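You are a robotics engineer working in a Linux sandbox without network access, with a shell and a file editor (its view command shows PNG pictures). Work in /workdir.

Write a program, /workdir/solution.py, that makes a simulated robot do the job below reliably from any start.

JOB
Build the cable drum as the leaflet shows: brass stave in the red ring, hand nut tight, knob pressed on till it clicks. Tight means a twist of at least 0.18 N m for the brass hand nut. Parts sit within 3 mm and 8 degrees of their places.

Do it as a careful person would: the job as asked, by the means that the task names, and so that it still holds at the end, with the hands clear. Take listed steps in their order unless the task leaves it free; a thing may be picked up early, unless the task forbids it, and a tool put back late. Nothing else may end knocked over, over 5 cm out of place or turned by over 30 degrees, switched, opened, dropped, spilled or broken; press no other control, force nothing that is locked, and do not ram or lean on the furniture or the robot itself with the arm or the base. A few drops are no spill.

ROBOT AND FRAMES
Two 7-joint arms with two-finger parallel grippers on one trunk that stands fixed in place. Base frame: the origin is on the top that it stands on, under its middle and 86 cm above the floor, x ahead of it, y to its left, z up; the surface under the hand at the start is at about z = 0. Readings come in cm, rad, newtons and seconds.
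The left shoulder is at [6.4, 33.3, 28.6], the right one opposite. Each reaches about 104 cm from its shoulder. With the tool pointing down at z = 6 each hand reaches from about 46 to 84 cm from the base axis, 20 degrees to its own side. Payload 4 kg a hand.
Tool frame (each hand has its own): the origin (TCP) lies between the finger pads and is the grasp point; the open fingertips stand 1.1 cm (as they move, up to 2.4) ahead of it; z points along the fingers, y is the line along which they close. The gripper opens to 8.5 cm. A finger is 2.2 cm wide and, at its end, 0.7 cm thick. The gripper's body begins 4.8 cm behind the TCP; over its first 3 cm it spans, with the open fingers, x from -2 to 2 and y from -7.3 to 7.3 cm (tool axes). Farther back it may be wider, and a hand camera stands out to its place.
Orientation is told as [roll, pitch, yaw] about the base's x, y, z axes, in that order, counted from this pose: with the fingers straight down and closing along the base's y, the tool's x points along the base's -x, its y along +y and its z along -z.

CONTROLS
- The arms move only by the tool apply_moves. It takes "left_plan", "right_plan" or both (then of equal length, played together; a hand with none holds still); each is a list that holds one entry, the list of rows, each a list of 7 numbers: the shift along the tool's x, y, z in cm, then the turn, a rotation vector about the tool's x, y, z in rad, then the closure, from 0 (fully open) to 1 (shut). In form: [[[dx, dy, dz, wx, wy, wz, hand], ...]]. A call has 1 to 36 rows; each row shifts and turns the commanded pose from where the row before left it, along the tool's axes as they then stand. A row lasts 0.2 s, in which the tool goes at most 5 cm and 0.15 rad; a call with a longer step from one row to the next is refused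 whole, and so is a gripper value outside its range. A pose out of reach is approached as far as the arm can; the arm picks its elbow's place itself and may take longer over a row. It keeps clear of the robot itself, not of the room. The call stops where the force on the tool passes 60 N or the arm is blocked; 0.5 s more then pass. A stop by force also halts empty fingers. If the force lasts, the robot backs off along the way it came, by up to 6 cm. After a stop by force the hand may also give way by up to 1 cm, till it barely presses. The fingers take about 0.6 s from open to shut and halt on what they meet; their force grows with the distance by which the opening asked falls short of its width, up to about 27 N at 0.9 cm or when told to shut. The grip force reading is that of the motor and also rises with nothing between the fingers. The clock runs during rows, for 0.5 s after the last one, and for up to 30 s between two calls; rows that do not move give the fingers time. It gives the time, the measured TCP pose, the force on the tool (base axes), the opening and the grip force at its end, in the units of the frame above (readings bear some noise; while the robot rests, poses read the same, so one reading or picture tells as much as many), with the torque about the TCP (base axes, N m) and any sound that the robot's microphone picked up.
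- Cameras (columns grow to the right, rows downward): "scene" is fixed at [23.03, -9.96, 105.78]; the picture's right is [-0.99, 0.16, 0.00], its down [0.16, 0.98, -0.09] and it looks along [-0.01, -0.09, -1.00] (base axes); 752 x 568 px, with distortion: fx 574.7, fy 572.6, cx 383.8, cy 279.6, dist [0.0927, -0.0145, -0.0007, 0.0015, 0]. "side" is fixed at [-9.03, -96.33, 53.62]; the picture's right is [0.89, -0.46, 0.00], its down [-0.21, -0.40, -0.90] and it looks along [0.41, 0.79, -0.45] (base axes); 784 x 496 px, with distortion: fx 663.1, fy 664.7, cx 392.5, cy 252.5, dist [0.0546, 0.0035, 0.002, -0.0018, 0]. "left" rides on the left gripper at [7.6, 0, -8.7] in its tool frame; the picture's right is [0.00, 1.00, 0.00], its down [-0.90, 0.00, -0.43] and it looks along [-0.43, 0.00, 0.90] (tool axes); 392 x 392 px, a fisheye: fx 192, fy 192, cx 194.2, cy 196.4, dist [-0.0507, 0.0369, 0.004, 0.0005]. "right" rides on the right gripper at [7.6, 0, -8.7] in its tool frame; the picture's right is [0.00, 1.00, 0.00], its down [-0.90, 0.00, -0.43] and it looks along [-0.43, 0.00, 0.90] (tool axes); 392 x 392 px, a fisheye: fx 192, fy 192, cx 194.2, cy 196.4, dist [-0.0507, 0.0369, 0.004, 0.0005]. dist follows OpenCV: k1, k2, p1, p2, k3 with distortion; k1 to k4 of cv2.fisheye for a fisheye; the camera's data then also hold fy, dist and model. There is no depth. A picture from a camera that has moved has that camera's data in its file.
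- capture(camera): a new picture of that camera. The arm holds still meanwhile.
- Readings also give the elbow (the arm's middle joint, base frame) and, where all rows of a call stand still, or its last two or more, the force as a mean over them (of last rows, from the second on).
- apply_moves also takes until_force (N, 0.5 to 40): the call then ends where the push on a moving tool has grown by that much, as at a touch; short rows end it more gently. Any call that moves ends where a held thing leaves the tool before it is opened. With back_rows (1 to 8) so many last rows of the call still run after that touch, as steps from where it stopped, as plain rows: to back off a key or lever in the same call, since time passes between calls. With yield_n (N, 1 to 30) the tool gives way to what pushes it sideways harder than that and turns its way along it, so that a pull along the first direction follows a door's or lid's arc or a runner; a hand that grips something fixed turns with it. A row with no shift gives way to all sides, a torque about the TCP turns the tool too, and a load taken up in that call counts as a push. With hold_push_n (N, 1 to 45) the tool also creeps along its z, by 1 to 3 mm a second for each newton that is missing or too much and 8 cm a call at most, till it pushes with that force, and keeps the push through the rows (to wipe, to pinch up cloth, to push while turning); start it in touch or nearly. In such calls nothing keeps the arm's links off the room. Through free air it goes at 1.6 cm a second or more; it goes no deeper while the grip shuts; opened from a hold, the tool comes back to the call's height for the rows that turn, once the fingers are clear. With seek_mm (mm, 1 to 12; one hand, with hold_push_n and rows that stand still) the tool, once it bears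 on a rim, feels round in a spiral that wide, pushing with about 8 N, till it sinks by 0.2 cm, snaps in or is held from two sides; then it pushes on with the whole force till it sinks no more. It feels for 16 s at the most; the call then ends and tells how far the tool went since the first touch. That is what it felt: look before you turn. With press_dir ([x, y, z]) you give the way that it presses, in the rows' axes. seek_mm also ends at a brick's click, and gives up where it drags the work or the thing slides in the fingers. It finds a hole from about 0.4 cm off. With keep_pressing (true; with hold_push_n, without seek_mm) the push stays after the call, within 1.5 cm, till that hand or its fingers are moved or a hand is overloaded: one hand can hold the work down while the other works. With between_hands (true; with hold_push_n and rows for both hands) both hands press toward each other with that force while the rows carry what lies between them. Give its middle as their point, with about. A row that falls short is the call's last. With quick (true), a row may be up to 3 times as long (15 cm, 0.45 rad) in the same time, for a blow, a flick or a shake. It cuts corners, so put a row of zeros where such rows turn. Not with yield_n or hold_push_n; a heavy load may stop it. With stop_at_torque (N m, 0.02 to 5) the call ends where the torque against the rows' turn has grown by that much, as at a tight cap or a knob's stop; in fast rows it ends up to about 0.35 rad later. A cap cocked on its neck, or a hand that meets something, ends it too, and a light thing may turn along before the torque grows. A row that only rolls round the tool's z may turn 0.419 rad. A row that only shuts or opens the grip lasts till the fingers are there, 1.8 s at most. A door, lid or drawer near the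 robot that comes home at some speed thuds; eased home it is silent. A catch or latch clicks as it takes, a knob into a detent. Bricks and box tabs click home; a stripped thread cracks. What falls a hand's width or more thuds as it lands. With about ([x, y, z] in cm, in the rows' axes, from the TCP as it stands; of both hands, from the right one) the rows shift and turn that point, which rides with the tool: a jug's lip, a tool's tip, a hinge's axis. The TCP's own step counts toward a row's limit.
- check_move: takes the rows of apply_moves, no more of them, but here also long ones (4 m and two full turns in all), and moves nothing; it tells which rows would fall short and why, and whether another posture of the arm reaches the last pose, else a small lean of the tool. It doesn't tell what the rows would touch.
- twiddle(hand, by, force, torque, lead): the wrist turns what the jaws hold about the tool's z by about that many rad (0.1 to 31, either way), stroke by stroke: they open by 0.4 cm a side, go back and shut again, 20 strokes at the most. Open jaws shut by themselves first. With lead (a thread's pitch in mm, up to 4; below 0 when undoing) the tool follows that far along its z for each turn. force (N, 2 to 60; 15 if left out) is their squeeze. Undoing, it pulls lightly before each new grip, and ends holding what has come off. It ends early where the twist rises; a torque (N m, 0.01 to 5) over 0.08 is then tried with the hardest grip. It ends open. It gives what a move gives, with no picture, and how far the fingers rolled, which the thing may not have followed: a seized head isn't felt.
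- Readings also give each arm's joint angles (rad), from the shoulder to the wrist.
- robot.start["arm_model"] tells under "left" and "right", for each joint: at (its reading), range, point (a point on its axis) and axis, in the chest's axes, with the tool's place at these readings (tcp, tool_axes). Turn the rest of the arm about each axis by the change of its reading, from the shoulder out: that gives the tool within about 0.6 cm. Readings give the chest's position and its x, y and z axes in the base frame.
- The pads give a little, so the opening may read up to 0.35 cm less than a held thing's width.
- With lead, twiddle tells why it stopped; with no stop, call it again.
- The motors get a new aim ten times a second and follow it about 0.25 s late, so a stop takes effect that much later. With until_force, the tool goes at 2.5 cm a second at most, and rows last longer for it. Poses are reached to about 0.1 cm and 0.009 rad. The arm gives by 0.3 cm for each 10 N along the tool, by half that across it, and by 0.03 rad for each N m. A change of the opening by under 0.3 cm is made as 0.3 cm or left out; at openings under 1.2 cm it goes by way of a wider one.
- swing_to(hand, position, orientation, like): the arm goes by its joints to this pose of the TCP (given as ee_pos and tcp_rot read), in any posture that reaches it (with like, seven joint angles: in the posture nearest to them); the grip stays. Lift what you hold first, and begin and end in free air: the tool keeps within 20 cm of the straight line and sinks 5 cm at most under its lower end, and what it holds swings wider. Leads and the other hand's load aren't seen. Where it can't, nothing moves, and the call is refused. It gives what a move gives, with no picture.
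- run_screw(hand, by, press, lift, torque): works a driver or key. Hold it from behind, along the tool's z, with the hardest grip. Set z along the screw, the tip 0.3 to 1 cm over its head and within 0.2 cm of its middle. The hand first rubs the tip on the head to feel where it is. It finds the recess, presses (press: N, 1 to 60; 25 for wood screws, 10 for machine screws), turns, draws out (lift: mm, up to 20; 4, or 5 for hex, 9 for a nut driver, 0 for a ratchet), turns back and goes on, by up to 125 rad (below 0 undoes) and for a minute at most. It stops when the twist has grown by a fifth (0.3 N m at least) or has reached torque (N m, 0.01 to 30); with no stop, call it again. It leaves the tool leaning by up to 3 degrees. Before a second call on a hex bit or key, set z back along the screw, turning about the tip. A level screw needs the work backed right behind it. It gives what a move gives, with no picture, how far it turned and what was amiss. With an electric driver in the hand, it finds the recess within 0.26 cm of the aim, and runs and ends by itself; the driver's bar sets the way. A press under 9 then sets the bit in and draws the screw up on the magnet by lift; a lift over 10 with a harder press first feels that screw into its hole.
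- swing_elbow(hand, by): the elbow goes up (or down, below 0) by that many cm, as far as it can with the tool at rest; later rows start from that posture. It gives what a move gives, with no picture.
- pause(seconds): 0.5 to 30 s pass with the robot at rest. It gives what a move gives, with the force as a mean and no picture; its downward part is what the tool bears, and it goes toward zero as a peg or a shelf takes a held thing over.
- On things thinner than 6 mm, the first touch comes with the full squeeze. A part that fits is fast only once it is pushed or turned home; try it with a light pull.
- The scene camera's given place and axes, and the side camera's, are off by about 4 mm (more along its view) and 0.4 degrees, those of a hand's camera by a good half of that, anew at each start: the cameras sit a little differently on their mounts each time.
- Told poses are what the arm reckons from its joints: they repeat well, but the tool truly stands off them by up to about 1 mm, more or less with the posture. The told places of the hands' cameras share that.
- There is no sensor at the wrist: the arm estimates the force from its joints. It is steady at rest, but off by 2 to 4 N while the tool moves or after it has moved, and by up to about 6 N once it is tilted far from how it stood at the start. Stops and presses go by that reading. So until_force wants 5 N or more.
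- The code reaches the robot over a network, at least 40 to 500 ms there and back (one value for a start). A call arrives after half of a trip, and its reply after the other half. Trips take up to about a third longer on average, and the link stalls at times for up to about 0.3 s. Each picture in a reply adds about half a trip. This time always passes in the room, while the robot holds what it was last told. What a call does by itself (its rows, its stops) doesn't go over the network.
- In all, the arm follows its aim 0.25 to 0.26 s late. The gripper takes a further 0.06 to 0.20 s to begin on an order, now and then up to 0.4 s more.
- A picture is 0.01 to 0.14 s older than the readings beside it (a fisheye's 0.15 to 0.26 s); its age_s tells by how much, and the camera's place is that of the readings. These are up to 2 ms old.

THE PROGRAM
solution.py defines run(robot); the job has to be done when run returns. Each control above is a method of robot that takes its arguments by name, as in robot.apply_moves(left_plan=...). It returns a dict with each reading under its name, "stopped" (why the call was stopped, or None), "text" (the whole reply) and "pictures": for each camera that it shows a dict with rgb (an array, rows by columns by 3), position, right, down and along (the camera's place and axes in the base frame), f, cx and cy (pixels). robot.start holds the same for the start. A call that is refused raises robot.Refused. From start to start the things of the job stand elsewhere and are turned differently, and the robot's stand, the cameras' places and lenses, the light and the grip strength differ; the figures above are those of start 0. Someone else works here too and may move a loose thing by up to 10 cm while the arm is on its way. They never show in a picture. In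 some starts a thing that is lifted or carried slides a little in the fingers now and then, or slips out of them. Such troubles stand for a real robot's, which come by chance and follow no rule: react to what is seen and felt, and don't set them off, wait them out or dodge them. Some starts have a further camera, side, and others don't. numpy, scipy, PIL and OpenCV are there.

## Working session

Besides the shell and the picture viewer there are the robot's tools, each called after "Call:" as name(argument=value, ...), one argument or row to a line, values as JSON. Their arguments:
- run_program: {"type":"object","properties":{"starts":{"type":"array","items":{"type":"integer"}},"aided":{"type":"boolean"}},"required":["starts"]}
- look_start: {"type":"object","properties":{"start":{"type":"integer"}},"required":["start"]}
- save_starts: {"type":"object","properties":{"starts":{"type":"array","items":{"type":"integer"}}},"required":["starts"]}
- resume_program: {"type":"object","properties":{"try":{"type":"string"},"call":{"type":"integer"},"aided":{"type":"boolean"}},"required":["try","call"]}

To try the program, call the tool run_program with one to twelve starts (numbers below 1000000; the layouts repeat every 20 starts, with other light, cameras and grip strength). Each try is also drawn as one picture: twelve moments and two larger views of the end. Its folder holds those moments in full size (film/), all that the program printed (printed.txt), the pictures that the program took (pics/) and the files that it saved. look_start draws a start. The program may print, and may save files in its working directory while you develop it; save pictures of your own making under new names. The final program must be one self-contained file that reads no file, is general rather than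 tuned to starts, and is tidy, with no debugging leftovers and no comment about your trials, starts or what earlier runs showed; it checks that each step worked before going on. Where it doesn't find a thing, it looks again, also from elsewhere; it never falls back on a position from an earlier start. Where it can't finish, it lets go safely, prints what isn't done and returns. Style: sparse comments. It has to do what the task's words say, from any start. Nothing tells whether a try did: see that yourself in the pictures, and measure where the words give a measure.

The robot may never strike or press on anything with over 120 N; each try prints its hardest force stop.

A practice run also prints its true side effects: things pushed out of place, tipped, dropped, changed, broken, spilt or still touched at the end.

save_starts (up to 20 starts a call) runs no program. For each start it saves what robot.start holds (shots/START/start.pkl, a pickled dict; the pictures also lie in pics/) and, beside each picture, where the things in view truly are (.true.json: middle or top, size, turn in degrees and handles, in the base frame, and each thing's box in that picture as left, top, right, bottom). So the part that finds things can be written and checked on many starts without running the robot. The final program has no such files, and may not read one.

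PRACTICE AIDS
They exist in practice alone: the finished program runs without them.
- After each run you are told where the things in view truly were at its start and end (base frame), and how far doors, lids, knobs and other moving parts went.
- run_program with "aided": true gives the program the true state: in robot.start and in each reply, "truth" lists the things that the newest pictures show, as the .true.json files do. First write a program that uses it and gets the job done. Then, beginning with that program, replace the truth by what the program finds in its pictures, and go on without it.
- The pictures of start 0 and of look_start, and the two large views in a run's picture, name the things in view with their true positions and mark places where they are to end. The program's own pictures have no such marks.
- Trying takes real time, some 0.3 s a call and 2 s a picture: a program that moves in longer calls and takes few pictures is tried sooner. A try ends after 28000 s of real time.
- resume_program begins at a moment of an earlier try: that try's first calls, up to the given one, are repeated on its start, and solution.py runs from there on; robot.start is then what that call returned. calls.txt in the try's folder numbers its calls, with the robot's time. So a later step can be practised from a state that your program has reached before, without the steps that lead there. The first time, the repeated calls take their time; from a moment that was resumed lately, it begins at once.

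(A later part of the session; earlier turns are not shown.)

View /workdir/w/m.png

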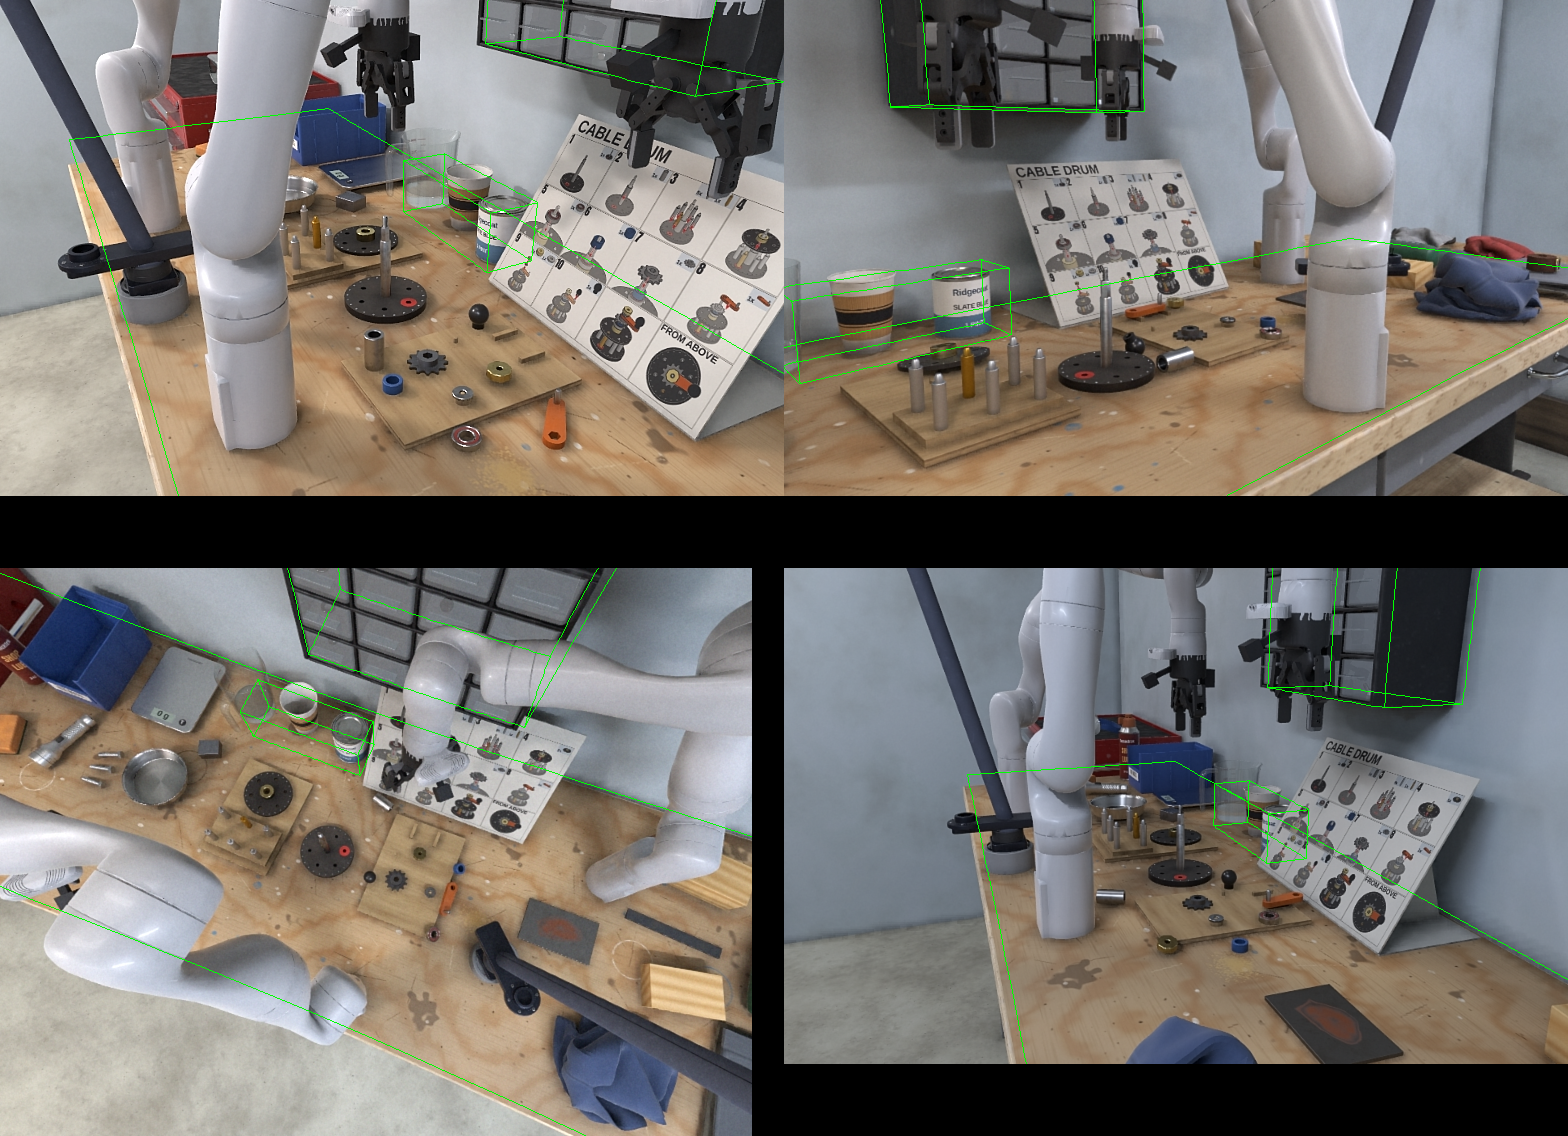

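```bash
cd /workdir; ls; ls w src runs; wc -l src/*.py w/*.py
```

```text
pics
runs
shots
solution.py
src
start0
w
runs:
002_start1
003_start0
004_start0
005_start0

src:
10_geom.py
20_parts.py
30_vision.py
50_arm.py

w:
build.py
c1.py
dbg.py
e2.py
g1.py
k1.py
k2.py
leaf0.png
list.py
list2.py
m.png
m1.png
mont.py
o1.py
r1.py
r2.py
r3.py
room.py
scene0.png
scene1.png
scene2.png
scene3.png
scene4.png
side0.png
side1.png
side2.png
side3.png
side4.png
sol.py
t1.py
v0.py
xlib.py
  276 src/10_geom.py
   31 src/20_parts.py
  154 src/30_vision.py
   64 src/50_arm.py
    6 w/build.py
   44 w/c1.py
   19 w/dbg.py
   45 w/e2.py
   15 w/g1.py
   26 w/k1.py
   26 w/k2.py
   11 w/list.py
   15 w/list2.py
   20 w/mont.py
   22 w/o1.py
   11 w/r1.py
    9 w/r2.py
   20 w/r3.py
   17 w/room.py
  525 w/sol.py
   17 w/t1.py
   23 w/v0.py
   41 w/xlib.py
 1437 total
```

```bash
cd /workdir; cat src/10_geom.py src/20_parts.py
```

```text
"""Builds the cable drum of the leaflet. Lengths are in cm, angles in rad, poses 4x4 matrices."""
import itertools

import cv2
import numpy as np
from scipy import ndimage
from scipy.spatial.transform import Rotation

EX, EY, EZ = np.eye(3)
HANDS = ('left', 'right')


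# ---------------------------------------------------------------- geometry

def unit(v):
    return v / (np.linalg.norm(v, axis=-1, keepdims=True) + 1e-12)


def turn(vector):
    return Rotation.from_rotvec(vector).as_matrix()


def turn_vector(rot):
    return Rotation.from_matrix(rot).as_rotvec()


def frame(pos=(0, 0, 0), rot=np.eye(3)):
    pose = np.eye(4)
    pose[:3, :3], pose[:3, 3] = rot, pos
    return pose


def spin(angle):
    return frame(rot=turn(EZ * angle))


def raised(pose, height):
    return frame(EZ * height) @ pose


def inverse(pose):
    return frame(-pose[:3, 3] @ pose[:3, :3], pose[:3, :3].T)


def carry(pose, points):
    return points @ pose[:3, :3].T + pose[:3, 3]


def local(pose, points):
    return (points - pose[:3, 3]) @ pose[:3, :3]


def heading(pose):
    return np.arctan2(pose[1, 0], pose[0, 0])


def tilt(pose):
    return np.arccos(np.clip(pose[2, 2], -1, 1))


def wrap(angle, period=2 * np.pi):
    return (angle + period / 2) % period - period / 2


def polar(radius, angle):
    return np.stack([radius * np.cos(angle), radius * np.sin(angle)], -1)


def around(count, first=0.0):
    return first + np.arange(count) * 2 * np.pi / count


def swing(a, b):
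    """The shortest turn that takes direction a to direction b."""
    axis = np.cross(a, b)
    if np.linalg.norm(axis) < 1e-9:
        axis = np.cross(a, EX if abs(a[0]) < 0.9 else EY)
    return turn(unit(axis) * np.arccos(np.clip(a @ b, -1, 1)))


def between(a, b, share):
    rot = a[:3, :3] @ turn(turn_vector(a[:3, :3].T @ b[:3, :3]) * share)
    return frame(a[:3, 3] + (b[:3, 3] - a[:3, 3]) * share, rot)


def apart(a, b):
    return np.linalg.norm(a[:3, 3] - b[:3, 3]), np.linalg.norm(turn_vector(a[:3, :3].T @ b[:3, :3]))


# ---------------------------------------------------------------- shapes

class Outline:
    """A circle (given its radius) or a star-shaped polygon (given its corners, anticlockwise)."""

    def __init__(self, shape):
        self.round = np.isscalar(shape)
        if self.round:
            self.reach = shape
            angles = around(int(np.clip(shape * 28, 12, 72)))
            self.points, self.normals = polar(shape, angles), polar(1.0, angles)
            return
        corners = np.asarray(shape, float)
        sides = np.roll(corners, -1, 0) - corners
        lengths = np.linalg.norm(sides, axis=1)
        ends = np.cumsum(lengths)

        def walk(count):
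            way = (np.arange(count) + 0.5) * ends[-1] / count
            i = np.searchsorted(ends, way)
            return corners[i] + sides[i] * (1 - (ends[i] - way) / lengths[i])[:, None], unit(sides[i])

        self.points, along = walk(6 * int(np.clip(ends[-1] / 1.3, 3, 16)))
        self.normals = along[:, ::-1] * (1, -1)
        dense = walk(360)[0]
        angles = np.arctan2(dense[:, 1], dense[:, 0])
        self.radii = np.interp(around(360, -np.pi), angles, np.linalg.norm(dense, axis=1), period=2 * np.pi)
        self.reach = self.radii.max()

    def depth(self, xy):
        radius = np.hypot(xy[..., 0], xy[..., 1])
        if self.round:
            return self.reach - radius
        index = np.rint(np.degrees(np.arctan2(xy[..., 1], xy[..., 0])) + 180).astype(int) % 360
        return self.radii[index] - radius

    def grazed(self, eye):
        """Points at which a line of sight from eye touches the outline."""
        if self.round:
            distance = np.hypot(*eye)
            if distance <= self.reach:
                return np.zeros((0, 2))
            side = np.arccos(self.reach / distance)
            return polar(self.reach, np.arctan2(eye[1], eye[0]) + np.array([side, -side]))
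        facing = ((eye - self.points) * self.normals).sum(1) > 0
        change = np.flatnonzero(facing != np.roll(facing, -1))
        return (self.points[change] + np.roll(self.points, -1, 0)[change]) / 2


def with_z(xy, z):
    return np.column_stack([xy, np.broadcast_to(z, len(xy))])


def rim(outline, z, at=(0, 0)):
    return with_z(outline.points + at, z), with_z(outline.normals[:, ::-1] * (-1, 1), 0)


class Tube:
    """An upright prism with an optional bore."""

    def __init__(self, outer, z0, z1, stuff, bore=None, at=(0, 0), face=None):
        self.outer, self.bore = Outline(outer), None if bore is None else Outline(bore)
        self.z0, self.z1, self.at = z0, z1, np.array(at, float)
        self.rims = [rim(o, z, self.at) for o in (self.outer, self.bore) if o for z in (z0, z1)]
        self.stuff, self.face = stuff, face or stuff

    def silhouette(self, eye):
        heights = np.arange(self.z0 + 0.25, self.z1 - 0.2, 0.25)
        feet = self.outer.grazed(eye[:2] - self.at) + self.at
        points = with_z(np.repeat(feet, len(heights), 0), np.tile(heights, len(feet)))
        return points, np.broadcast_to(EZ, points.shape)

    def hides(self, points, ways):
        rise = np.where(np.abs(ways[:, 2]) < 1e-6, 1e-6, ways[:, 2])
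        a, b = (self.z0 + 0.01 - points[:, 2]) / rise, (self.z1 - 0.01 - points[:, 2]) / rise
        near, far = np.maximum(np.minimum(a, b), 0.0), np.minimum(np.maximum(a, b), 1.0)
        start, step = points[:, :2] - self.at, ways[:, :2]
        closest = -(start * step).sum(1) / ((step * step).sum(1) + 1e-9)
        span = self.outer.reach / (np.linalg.norm(step, axis=1) + 1e-9)
        offsets = np.array([0.0] if self.outer.round else [-1, -0.6, -0.3, 0, 0.3, 0.6, 1])
        shares = np.clip(closest[:, None] + span[:, None] * offsets, near[:, None], far[:, None])
        hit = (self.outer.depth(start[:, None] + step[:, None] * shares[..., None]) > 0.03).any(1)
        if self.bore:
            hit &= np.minimum(self.bore.depth(start + step * near[:, None]),
                              self.bore.depth(start + step * far[:, None])) < -0.03
        return hit & (near < far)

    def skin(self, pitch=0.3):
        """Points of the surface, with their normals and what they are made of."""
        line = np.arange(-self.outer.reach, self.outer.reach, pitch) + pitch / 2
        grid = np.stack(np.meshgrid(line, line), -1).reshape(-1, 2)
        keep = self.outer.depth(grid) > 0.08
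        if self.bore:
            keep &= self.bore.depth(grid) < -0.08
        cap = grid[keep] + self.at
        yield with_z(cap, self.z1), np.tile(EZ, (len(cap), 1)), self.face
        yield with_z(cap, self.z0), np.tile(-EZ, (len(cap), 1)), self.face
        for z in np.arange(self.z0 + 0.15, self.z1 - 0.05, pitch):
            yield with_z(self.outer.points + self.at, z), with_z(self.outer.normals, 0), self.stuff

    def hull(self):
        return np.vstack([with_z(self.outer.points + self.at, z) for z in (self.z0, self.z1)])

    def distance(self, points):
        side = -self.outer.depth(points[..., :2] - self.at)
        end = np.maximum(self.z0 - points[..., 2], points[..., 2] - self.z1)
        return np.hypot(np.maximum(side, 0), np.maximum(end, 0)) + np.minimum(np.maximum(side, end), 0)


def directions(count):
    z = 1 - (2 * np.arange(count) + 1) / count
    return with_z(polar(np.sqrt(1 - z * z), np.arange(count) * 2.39996), z)


class Ball:
    rims = []

    def __init__(self, radius, z, stuff):
        self.radius, self.centre, self.stuff = radius, EZ * z, stuff

    def silhouette(self, eye):
        sine = self.radius / np.linalg.norm(eye - self.centre)
        rot = swing(EZ, unit(eye - self.centre))
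        ring = polar(1.0, around(40))
        points = with_z(ring * np.sqrt(1 - sine ** 2), sine) * self.radius
        return points @ rot.T + self.centre, with_z(ring[:, ::-1] * (-1, 1), 0) @ rot.T

    def hides(self, points, ways):
        start = points - self.centre
        share = np.clip(-(start * ways).sum(1) / (ways * ways).sum(1), 0, 1)
        return np.linalg.norm(start + ways * share[:, None], axis=1) < self.radius - 0.03

    def skin(self):
        normals = directions(280)
        yield normals * self.radius + self.centre, normals, self.stuff

    def hull(self):
        return directions(120) * self.radius + self.centre

    def distance(self, points):
        return np.linalg.norm(points - self.centre, axis=-1) - self.radius


class Body:
    """Solids and printed circles (radius, z, centre). The z axis is the one that ends up vertical."""

    def __init__(self, name, solids, marks=()):
        self.name, self.solids = name, solids
        rims = [r for s in solids for r in s.rims] + [rim(Outline(r), z, at) for r, z, at in marks]
        self.rims = np.vstack([r[0] for r in rims]), np.vstack([r[1] for r in rims])
        self.hull = np.vstack([s.hull() for s in solids])
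        self.middle = (self.hull.min(0) + self.hull.max(0)) / 2
        self.height = self.hull[:, 2].max()
        self.reach = np.linalg.norm(self.hull - self.middle, axis=1).max()
        skin = [piece for s in solids for piece in s.skin()]
        self.skin, self.normals = np.vstack([p[0] for p in skin]), np.vstack([p[1] for p in skin])
        self.stuffs = np.concatenate([np.full(len(p[0]), p[2]) for p in skin])

    def hides(self, points, eye):
        ways = eye - points
        return np.any([s.hides(points, ways) for s in self.solids], 0)

    def edges(self, eye):
        """Points and tangents of the edges that show from eye."""
        lines = [self.rims] + [s.silhouette(eye) for s in self.solids]
        points, tangents = np.vstack([l[0] for l in lines]), np.vstack([l[1] for l in lines])
        seen = ~self.hides(points, eye)
        return points[seen], tangents[seen]

    def faces(self, eye):
        front = np.flatnonzero((unit(eye - self.skin) * self.normals).sum(1) > 0.2)
        front = front[~self.hides(self.skin[front], eye)]
        return self.skin[front], self.normals[front], self.stuffs[front]

    def distance(self, points):
        return np.min([s.distance(points) for s in self.solids], 0)


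def hexagon(across_flats):
    return polar(across_flats / np.sqrt(3), around(6, np.pi / 6))


def box(x0, x1, y0, y1, z0, z1):
    w, d = abs(x1 - x0) / 2, abs(y1 - y0) / 2
    return Tube([(w, d), (-w, d), (-w, -d), (w, -d)], z0, z1, 0, at=((x0 + x1) / 2, (y0 + y1) / 2))


# ---------------------------------------------------------------- the parts

WOOD, BLACK, GREY, MIRROR, BRASS, AMBER, ORANGE, RED, BLUE, PAPER = range(10)
HOLES = polar(4.2, around(6, -np.pi / 2))
CRANK_THROW = 6.0

BASE = Body('drum shaft', [
    Tube(6.5, 0, 1.2, BLACK), Tube(0.8, 1.2, 10.8, MIRROR),
    Tube(hexagon(1.2), 10.8, 12.95, MIRROR), Tube(0.39, 13.0, 14.65, MIRROR)],
    [(0.43, 1.2, at) for at in HOLES] + [(1.15, 1.2, HOLES[0])])
SLEEVE = Body('sleeve', [Tube(1.3, 0, 5.0, MIRROR, 0.85)])
SILVER_STAVE, BRASS_STAVE = (
    Body(name, [Tube(0.7, 0.9, 5.9, stuff), Tube(0.38, 0.05, 0.9, stuff), Tube(0.38, 5.9, 6.75, stuff)])
    for name, stuff in (('silver stave', MIRROR), ('brass stave', AMBER)))
FLANGE = Body('top flange', [Tube(6.0, 0, 0.7, BLACK, 0.85), Tube(1.7, 0.7, 2.2, BRASS, 0.85)],
              [(0.47, 0.7, at) for at in HOLES])
BEARING = Body('bearing', [Tube(1.75, 0, 1.0, MIRROR, 1.5), Tube(1.5, 0, 1.0, RED, 1.1),
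                           Tube(1.1, 0, 1.0, MIRROR, 0.85)])
COLLAR = Body('collar', [Tube(1.3, 0, 1.4, BLUE, 0.85)])
TEETH = polar(np.tile([2.75, 2.75, 2.25, 2.13, 2.25], 12),
              (around(12)[:, None] + np.radians([-2, 2, 8, 15, 22])).ravel())
SPROCKET = Body('sprocket', [Tube(TEETH, 0, 0.35, GREY, hexagon(1.27)), Tube(1.45, 0.35, 1.3, GREY, hexagon(1.27))])
LEVER = np.vstack([polar(1.05, np.linspace(-1.52, 1.52, 9)) + (CRANK_THROW / 2, 0),
                   polar(1.35, np.linspace(1.52, 4.763, 11)) - (CRANK_THROW / 2, 0)])
CRANK = Body('crank arm', [Tube(LEVER, 0, 1.0, ORANGE, at=(CRANK_THROW / 2, 0)),
                           Tube(0.4, 1.0, 2.9, MIRROR, at=(CRANK_THROW, 0))], [(hexagon(1.27), 1.0, (0, 0))])
WASHER = Body('washer', [Tube(1.3, 0, 0.4, GREY, 0.45)])
NUT = Body('hand nut', [Tube(1.56, 0, 1.6, BRASS, 0.42)])
KNOB = Body('knob', [Ball(1.5, 2.1, BLACK), Tube(0.8, 0, 0.9, BLACK, 0.4)])
```

```bash
cd /workdir; cat src/30_vision.py src/50_arm.py
```

```text
# ---------------------------------------------------------------- pictures

TOOL_DOWN = np.diag([-1.0, 1.0, -1.0])
MIX = np.array([[0.58, 0.58, 0.58], [1.4, -1.4, 0], [0.7, 0.7, -1.4]], np.float32)


def camera_pose(picture):
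    u, _, v = np.linalg.svd(np.column_stack([picture['right'], picture['down'], picture['along']]))
    return frame(picture['position'], u @ v)


def sample(image, uv):
    uv = np.asarray(uv, np.float32)
    values = cv2.remap(image, uv.reshape(-1, uv.shape[-2], 2), None, cv2.INTER_LINEAR,
                       borderMode=cv2.BORDER_REPLICATE)
    return values.reshape(uv.shape[:-1] + image.shape[2:])


class Mount:
    """Where a camera sits on what carries it."""

    def __init__(self, pose):
        self.pose = pose


class Shot:
    """A picture, where it was taken from, and the (body, pose) pairs that stand in its way."""

    def __init__(self, picture, mount, carrier=np.eye(4), blockers=()):
        self.mount, self.carrier, self.blockers = mount, carrier, list(blockers)
        self.rgb = np.asarray(picture['rgb'], np.float32)
        self.mixed = self.rgb @ MIX.T
        self.focal = np.array([picture['f'], picture.get('fy', picture['f'])])
        self.centre = np.array([picture['cx'], picture['cy']])
        self.fisheye = picture.get('model') == 'fisheye'
        self.dist = np.r_[picture.get('dist', []), np.zeros(5)]

    @property
    def pose(self):
        return self.carrier @ self.mount.pose

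    @property
    def eye(self):
        return self.pose[:3, 3]

    def project(self, points):
        x, y, z = np.moveaxis(local(self.pose, points), -1, 0)
        k = self.dist
        if self.fisheye:
            r = np.hypot(x, y) + 1e-9
            t = np.minimum(np.arctan2(r, z), 1.4)
            t2 = t * t
            scale = t * (1 + t2 * (k[0] + t2 * (k[1] + t2 * (k[2] + t2 * k[3])))) / r
            u, v = x * scale, y * scale
        else:
            z = np.maximum(z, 0.7 * np.hypot(x, y) + 1e-6)
            x, y = x / z, y / z
            r2 = x * x + y * y
            scale = 1 + r2 * (k[0] + r2 * (k[1] + r2 * k[4]))
            u = x * scale + 2 * k[2] * x * y + k[3] * (r2 + 2 * x * x)
            v = y * scale + k[2] * (r2 + 2 * y * y) + 2 * k[3] * x * y
        return np.stack([u, v], -1) * self.focal + self.centre

    def slopes(self, points):
        """Pixels of the points and how they move per cm along each axis."""
        uv = self.project(points[:, None] + np.vstack([np.zeros(3), np.eye(3) * 0.01]))
        return uv[:, 0], (uv[:, 1:] - uv[:, :1]) * 100

    def shows(self, points, others=()):
        uv = self.project(points)
        ok = ((uv > 4) & (uv < np.array(self.rgb.shape[1::-1]) - 5)).all(-1)
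        if self.fisheye:
            ok &= np.linalg.norm(uv - self.centre, axis=-1) < 1.08 * self.focal[0]
        eye = self.eye
        for body, pose in self.blockers + list(others):
            ok &= ~body.hides(local(pose, points), local(pose, eye))
        return ok

    def outline(self, body, pose, others=()):
        """Visible edge points of a body: their places, pixels, image normals and slopes."""
        points, tangents = body.edges(local(pose, self.eye))
        points, tangents = carry(pose, points), tangents @ pose[:3, :3].T
        uv, slopes = self.slopes(points)
        along = np.einsum('ni,nij->nj', tangents, slopes)
        ok = self.shows(points, others) & (np.linalg.norm(along, axis=1) > 0.3 * np.abs(slopes).max((1, 2)))
        return points[ok], uv[ok], unit(along[ok, ::-1] * (1, -1)), slopes[ok]

    def find_edges(self, uv, normals, reach):
        """How far along each normal the picture has an edge, and how strong that is."""
        steps = np.arange(-reach - 1.5, reach + 1.6, 0.5)
        line = uv[:, None] + normals[:, None] * steps[:, None]
        aside = normals[:, None, ::-1] * (0.8, -0.8)
        profile = sum(sample(self.mixed, line + k * aside) for k in (-1, 0, 1)) / 3
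        change = np.linalg.norm(profile[:, 3:] - profile[:, :-3], axis=2) / 1.5
        steps = steps[2:-2] + 0.25
        steps = np.r_[steps[0] - 0.5, steps][1:change.shape[1] - 1]
        before, here, after = change[:, :-2], change[:, 1:-1], change[:, 2:]
        merit = np.sqrt(here) * np.exp(-0.7 * (steps / reach) ** 2) * ((here >= before) & (here > after))
        rows, best = np.arange(len(uv)), merit.argmax(1)
        a, b, c = before[rows, best], here[rows, best], after[rows, best]
        offset = steps[best] + 0.25 * np.clip((a - c) / np.minimum(a - 2 * b + c, -1e-6), -1, 1)
        return offset, b * (merit[rows, best] > 0)


class Fit:
    def __init__(self, body, pose, support, count, spread):
        self.body, self.pose, self.support, self.count, self.spread = body, pose, support, count, spread


FREE = np.array([3, 3, 3, 1, 1, 1])
FLAT = np.array([3, 3, 0.01, 1e-4, 1e-4, 1])


def fit(body, pose, shots, slack=FREE, reaches=(3, 2, 1.5, 1.5), others=(), axes=np.eye(3), mount=None):
    """Moves a body till its edges lie on those of the shots.

    slack is how far it is expected to shift along and turn about the axes. A mount is corrected along with it.
    """
    slack = np.r_[slack, [0.3] * 3 + [0.01] * 3 if mount else []]
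    gone, support, count, spread = np.zeros(len(slack)), 0.0, 0, slack
    for reach in reaches:
        pivot = carry(pose, body.middle)
        rows, offsets, strengths = [], [], []
        for shot in shots:
            points, uv, normals, slopes = shot.outline(body, pose, others)
            if len(points) < 4:
                continue
            offset, strength = shot.find_edges(uv, normals, reach)
            pull = np.einsum('nij,nj->ni', slopes, normals)
            row = [pull @ axes, np.cross(points - pivot, pull) @ axes]
            if mount:
                rot = shot.pose[:3, :3] * (shot.mount is mount)
                row += [-pull @ rot, -np.cross(points - shot.eye, pull) @ rot]
            rows.append(np.hstack(row))
            offsets.append(offset)
            strengths.append(strength)
        if not rows:
            break
        rows, offsets, strengths = np.vstack(rows), np.concatenate(offsets), np.concatenate(strengths)
        trust = np.clip((strengths - 2.5) / 9, 0, 1)
        step = np.zeros(len(slack))
        for width in np.geomspace(reach, max(0.3, reach / 5), 5):
            weights = trust / (1 + ((offsets - rows @ step) / width) ** 2) ** 2
            normal = rows.T @ (rows * weights[:, None]) + np.diag(slack ** -2.0)
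            step = np.linalg.solve(normal, rows.T @ (weights * offsets) - gone / slack ** 2)
        gone += step
        pose = frame(pivot + axes @ step[:3], turn(axes @ step[3:6])) @ frame(-pivot) @ pose
        if mount:
            mount.pose = mount.pose @ frame(step[6:9], turn(step[9:]))
        support = np.mean(trust * np.exp(-((offsets - rows @ step) / 0.7) ** 2))
        count, spread = len(offsets), np.sqrt(np.diag(np.linalg.inv(normal)))
    return Fit(body, pose, support, count, spread)


# ---------------------------------------------------------------- arms

def tip_depth(gap):
    """How far the fingertips stand ahead of the TCP at this opening."""
    return np.sqrt(5.75 ** 2 - (gap / 2 - 0.57) ** 2) - 3.31


class Arm:
    """Kinematics of one arm. All methods take stacks of postures."""

    def __init__(self, model, chest):
        self.axes = unit(np.array(model['axis']) @ chest[:3, :3].T)
        self.points = carry(chest, np.array(model['point']))
        self.home = np.array(model['at'])
        self.low, self.high = np.array(model['range']).T
        self.home_tool = chest @ frame(model['tcp'], turn(turn_vector(np.array(model['tool_axes']).T)))
        self.skews = np.cross(np.eye(3), self.axes[:, None])
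        self.shoulder = self.points[1]

    def links(self, q):
        angle = (q - self.home)[..., None, None]
        rots = np.eye(3) + np.sin(angle) * self.skews + (1 - np.cos(angle)) * (self.skews @ self.skews)
        links = np.zeros(q.shape + (4, 4))
        links[..., :3, :3], links[..., 3, 3] = rots, 1
        links[..., :3, 3] = self.points - (rots @ self.points[..., None])[..., 0]
        for i in range(1, 7):
            links[..., i, :, :] = links[..., i - 1, :, :] @ links[..., i, :, :]
        return links

    def joints(self, links):
        rots = links[..., :3, :3]
        return (rots @ self.points[..., None])[..., 0] + links[..., :3, 3], (rots @ self.axes[..., None])[..., 0]

    def tool(self, q):
        return self.links(q)[..., 6, :, :] @ self.home_tool

    def jacobian(self, q):
        links = self.links(q)
        tool = links[..., 6, :, :] @ self.home_tool
        points, axes = self.joints(links)
        linear = np.cross(axes, tool[..., None, :3, 3] - points) / 50
        return tool, np.swapaxes(np.concatenate([linear, axes], -1), -1, -2)

    def solve(self, goals, q, rounds=25, rest=None):
        """Postures for the goals, reached from q by the least motion, and how far each falls short."""
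        q = np.array(q, float)
        for _ in range(rounds):
            tool, jacobian = self.jacobian(q)
            error = np.hstack([(goals[:, :3, 3] - tool[:, :3, 3]) / 50,
                               turn_vector(goals[:, :3, :3] @ np.swapaxes(tool[:, :3, :3], 1, 2))])
            across = np.swapaxes(jacobian, 1, 2)
            drift = np.zeros_like(q) if rest is None else rest(q)
            wanted = error[..., None] - jacobian @ drift[..., None]
            step = drift + (across @ np.linalg.solve(jacobian @ across + 1e-4 * np.eye(6), wanted))[..., 0]
            q += step / np.maximum(1, np.abs(step).max(1, keepdims=True) / 0.5)
        return q, np.linalg.norm(error, axis=1) * 50

    def room_to_turn(self, q):
        return np.minimum(q - self.low, self.high - q).min(-1)

    def agility(self, q):
        return np.linalg.svd(self.jacobian(q)[1], compute_uv=False)[..., -1]
```

```bash
cd /workdir; cat w/build.py w/xlib.py w/mont.py w/dbg.py w/room.py w/list2.py w/t1.py
```

```text
import glob,sys
src=''.join(open(f).read() for f in sorted(glob.glob('/workdir/src/*.py')))
open('/workdir/w/sol.py','w').write(src)
if len(sys.argv)>1:
    extra=''.join(open(f).read() for f in sys.argv[1:] if f!='final')
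    open('/workdir/solution.py','w').write(src+('\n\n'+extra if extra else ''))
import numpy as np, time, pickle
from scipy.spatial.transform import Rotation as Rot
R0=np.diag([-1.,1,-1])
def RPY(*a): return Rot.from_euler('xyz',a).as_matrix()@R0
def pose(r,h):
    return np.array(r[h+'_ee_pos']), Rot.from_euler('xyz',r[h+'_tcp_rot']).as_matrix()@R0
def rows(p0,Ra,p1,Rb,g,step=4.5,astep=0.14):
    w=Rot.from_matrix(Ra.T@Rb).as_rotvec()
    n=int(max(1,np.ceil(np.linalg.norm(p1-p0)/step),np.ceil(np.linalg.norm(w)/astep)))
    out=[]
    for i in range(n):
        R=Ra@Rot.from_rotvec(w*i/n).as_matrix()
        out.append([*map(float,R.T@(p1-p0)/n),*map(float,w/n),g])
    return out
class X:
    def __init__(s,robot):
        s.robot=robot; s.r=robot.start; s.log=[]; s.g={'left':0,'right':0}; s.moves=[]
    def go(s,h,p,R,g=None,step=4.5,astep=.14,quiet=False,**kw):
        if g is not None: s.g[h]=g
        p0,Ra=pose(s.r,h)
        pl=rows(p0,Ra,np.array(p,float),R,s.g[h],step,astep)
        return s.do(h,pl,quiet,**kw)
    def do(s,h,pl,quiet=False,**kw):
        r0=s.r
        s.r=r=s.robot.apply_moves(**{h+'_plan':[pl]},**kw)
        s.moves.append((h,pl,{k:v for k,v in r0.items() if k not in('pictures','truth')},{k:v for k,v in r.items() if k not in('pictures','truth')}))
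        if not quiet: s.show(h)
        return r
    def show(s,h):
        r=s.r
        ex=[l for l in r['text'].split('\n') if not l.startswith(('left','right','chest','time'))]
        print(r['time'],h[0],r[h+'_ee_pos'],r[h+'_tcp_rot'],'F',r[h+'_wrist_force'],'T',r[h+'_torque'],'gap',r[h+'_finger_gap'],r[h+'_grasp_force'],'q',r[h+'_joint angles'],r['stopped'] or '',ex or '')
    def grip(s,h,g):
        s.g[h]=g
        return s.do(h,[[0,0,0,0,0,0,g]])
    def cap(s,c,tag=''):
        o=s.robot.capture(camera=c)
        s.log.append(dict(tag=tag,cam=c,pic=o['pictures'][c],r={k:v for k,v in s.r.items() if k not in('pictures','truth')},truth=o.get('truth')))
        return o
    def save(s):
        pickle.dump((s.log,s.moves),open('log.pkl','wb'))
import sys,pickle,numpy as np,cv2
def montage(ims,cols,out,labels=None):
    h=max(i.shape[0] for i in ims); w=max(i.shape[1] for i in ims)
    rows=(len(ims)+cols-1)//cols
    M=np.zeros((rows*h,cols*w,3),np.uint8)
    for k,i in enumerate(ims):
        y,x=(k//cols)*h,(k%cols)*w
        M[y:y+i.shape[0],x:x+i.shape[1]]=i
        if labels: cv2.putText(M,str(labels[k]),(x+3,y+14),0,0.45,(255,255,0),1)
    cv2.imwrite(out,M[...,::-1])
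if __name__=='__main__':
    log,_=pickle.load(open(sys.argv[1]+'/log.pkl','rb'))
    idx=eval(sys.argv[2]); sc=float(sys.argv[3]); cols=int(sys.argv[4])
    crop=eval(sys.argv[5]) if len(sys.argv)>5 else None
    ims=[]
    for i in idx:
        im=log[i]['pic']['rgb']
        if crop: im=im[crop[1]:crop[3],crop[0]:crop[2]]
        ims.append(cv2.resize(im,None,fx=sc,fy=sc,interpolation=cv2.INTER_CUBIC))
    montage(ims,cols,'w/m.png',[f"{i} {log[i]['tag']}" for i in idx])
import pickle,sys,numpy as np,cv2
from sol import *
from mont import montage
np.set_printoptions(precision=3,suppress=True,linewidth=200)
def toolpose(r,h): return frame(r[h+'_ee_pos'],Rotation.from_euler('xyz',r[h+'_tcp_rot']).as_matrix()@TOOL_DOWN)
CAM0=frame([7.58,0,-8.73],Rotation.from_euler('xyz',[-0.4437,0,np.pi/2]).as_matrix())
def overlay(shot,items,size=360,pad=1.25,others=(),gamma=.8):
    b,p=items[0]
    uv=shot.project(carry(p,b.hull)); c=(uv.min(0)+uv.max(0))/2; half=max((uv.max(0)-uv.min(0)).max()/2*pad,12)
    s=size/(2*half)
    A=np.array([[s,0,size/2-s*c[0]],[0,s,size/2-s*c[1]]])
    im=cv2.warpAffine(shot.rgb,A,(size,size),flags=cv2.INTER_CUBIC).clip(0,255)
    im=np.ascontiguousarray((255*(im/255)**gamma).astype(np.uint8))
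    for b,p in items:
        _,uv,n,_=shot.outline(b,p,others)
        for u in uv@A[:,:2].T+A[:,2]:
            cv2.circle(im,(int(u[0]*16),int(u[1]*16)),14,(0,255,0),-1,cv2.LINE_AA,4)
    return im
def pstr(p): return f"{p[:3,3]} yaw {np.degrees(heading(p)):.1f} tilt {np.degrees(tilt(p)):.1f}"
from dbg import *
def start(s): return pickle.load(open(f'shots/{s}/start.pkl','rb'))
def room(s): return np.eye(4) if s%20 in(0,7,11) else inverse(frame([20,-60,0])@spin(np.pi/4))
def shot(s,c):
    st=start(s);p=st['pictures'][c]
    return Shot(p,Mount(inverse(room(s))@camera_pose(p)))
def ray(sh,uv):
    from scipy.optimize import least_squares
    f=lambda a: sh.project(carry(sh.pose,np.r_[a,1.]))-uv
    a=least_squares(f,[0,0]).x
    return sh.eye,unit(sh.pose[:3,:3]@np.r_[a,1])
def tri(obs):
    A=np.zeros((3,3));b=np.zeros(3);R=[ray(shot(s,c),np.array(uv,float)) for s,c,uv in obs]
    for o,d in R: M=np.eye(3)-np.outer(d,d);A+=M;b+=M@o
    p=np.linalg.solve(A,b); return p,[round(np.linalg.norm(np.cross(p-o,d)),2) for o,d in R]
def onz(s,c,uv,z=0):
    o,d=ray(shot(s,c),np.array(uv,float)); return o+d*(z-o[2])/d[2]
import json,glob,pickle
R={}
for s in range(20):
    d=pickle.load(open(f'shots/{s}/start.pkl','rb'))
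    T={}
    for f in glob.glob(f'shots/{s}/pics/*.true.json'):
        for t in json.load(open(f))['things']:
            T[(t['name'],tuple(t['centre']))]=t
    print('==',s,d['left_ee_pos'],d['right_ee_pos'],list(d['pictures'])[3:], d['pictures']['scene']['position'],d['pictures']['scene']['rgb'].shape,d['pictures']['scene']['f'],d['pictures']['left']['rgb'].shape,d['pictures']['left']['f'])
    for k in sorted(T):
        R.setdefault(k[0],[]).append((s,T[k]))
for n in R:
    if n=='silver stave': continue
    print(n)
    print('  '+' | '.join(f"{s}:{t['centre']} y{t['yaw']:.0f} t{t['tilt']}".replace(', ',',') for s,t in R[n]))
from dbg import *
log,mv=pickle.load(open('runs/004_start0/log.pkl','rb'))
M={h:Mount(CAM0.copy()) for h in HANDS}
S={i:Shot(l['pic'],M[l['cam']],toolpose(l['r'],l['cam'])) for i,l in enumerate(log) if l['cam'] in HANDS}
p=frame([32.2,-15.1,0])@spin(np.radians(31))
sh=[S[i] for i in (0,1,3,4,5,6)]
f=fit(BASE,p,sh,np.array([3,3,1,1e-4,1e-4,1]),(5,4,3,2,1.5,1.5,1.2),mount=M['left'])
print(pstr(f.pose),f.support,f.count,f.spread); d=inverse(CAM0)@M['left'].pose; print(d[:3,3],turn_vector(d[:3,:3]))
ims=[overlay(S[i],[(BASE,f.pose)],pad=1.05) for i in (1,6)]
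def T(b,pos,yaw,idx):
    f=fit(b,frame(pos)@spin(np.radians(yaw)),[S[i] for i in idx],np.array([3,3,1,1e-4,1e-4,1]),(5,4,3,2,1.5,1.5))
    print(b.name,pstr(f.pose),round(f.support,2),f.count)
    ims.append(overlay(S[idx[0]],[(b,f.pose)]))
T(FLANGE,[38.1,4.5,1],-90,[8,7,9,10]);T(SILVER_STAVE,[28.6,10.3,1.1],0,[10,7,4])
T(BEARING,[26.1,-47.4,0],0,[22,23]);T(COLLAR,[22.5,-36.1,1],0,[23,22]);T(SPROCKET,[29.1,-33.5,1],-90,[23,24]);T(WASHER,[29.1,-42,1.8],0,[23,22,21])
T(NUT,[35.6,-40.5,1],0,[24,23,21]);T(KNOB,[40.2,-29.1,1],0,[26,24]);T(CRANK,[37.1-2.7*.682,-49.9-2.7*.731,0],47,[21,24,25]);T(SLEEVE,[22.6,-30.7,1],0,[5,3,6])
montage(ims,4,'w/m.png')
```

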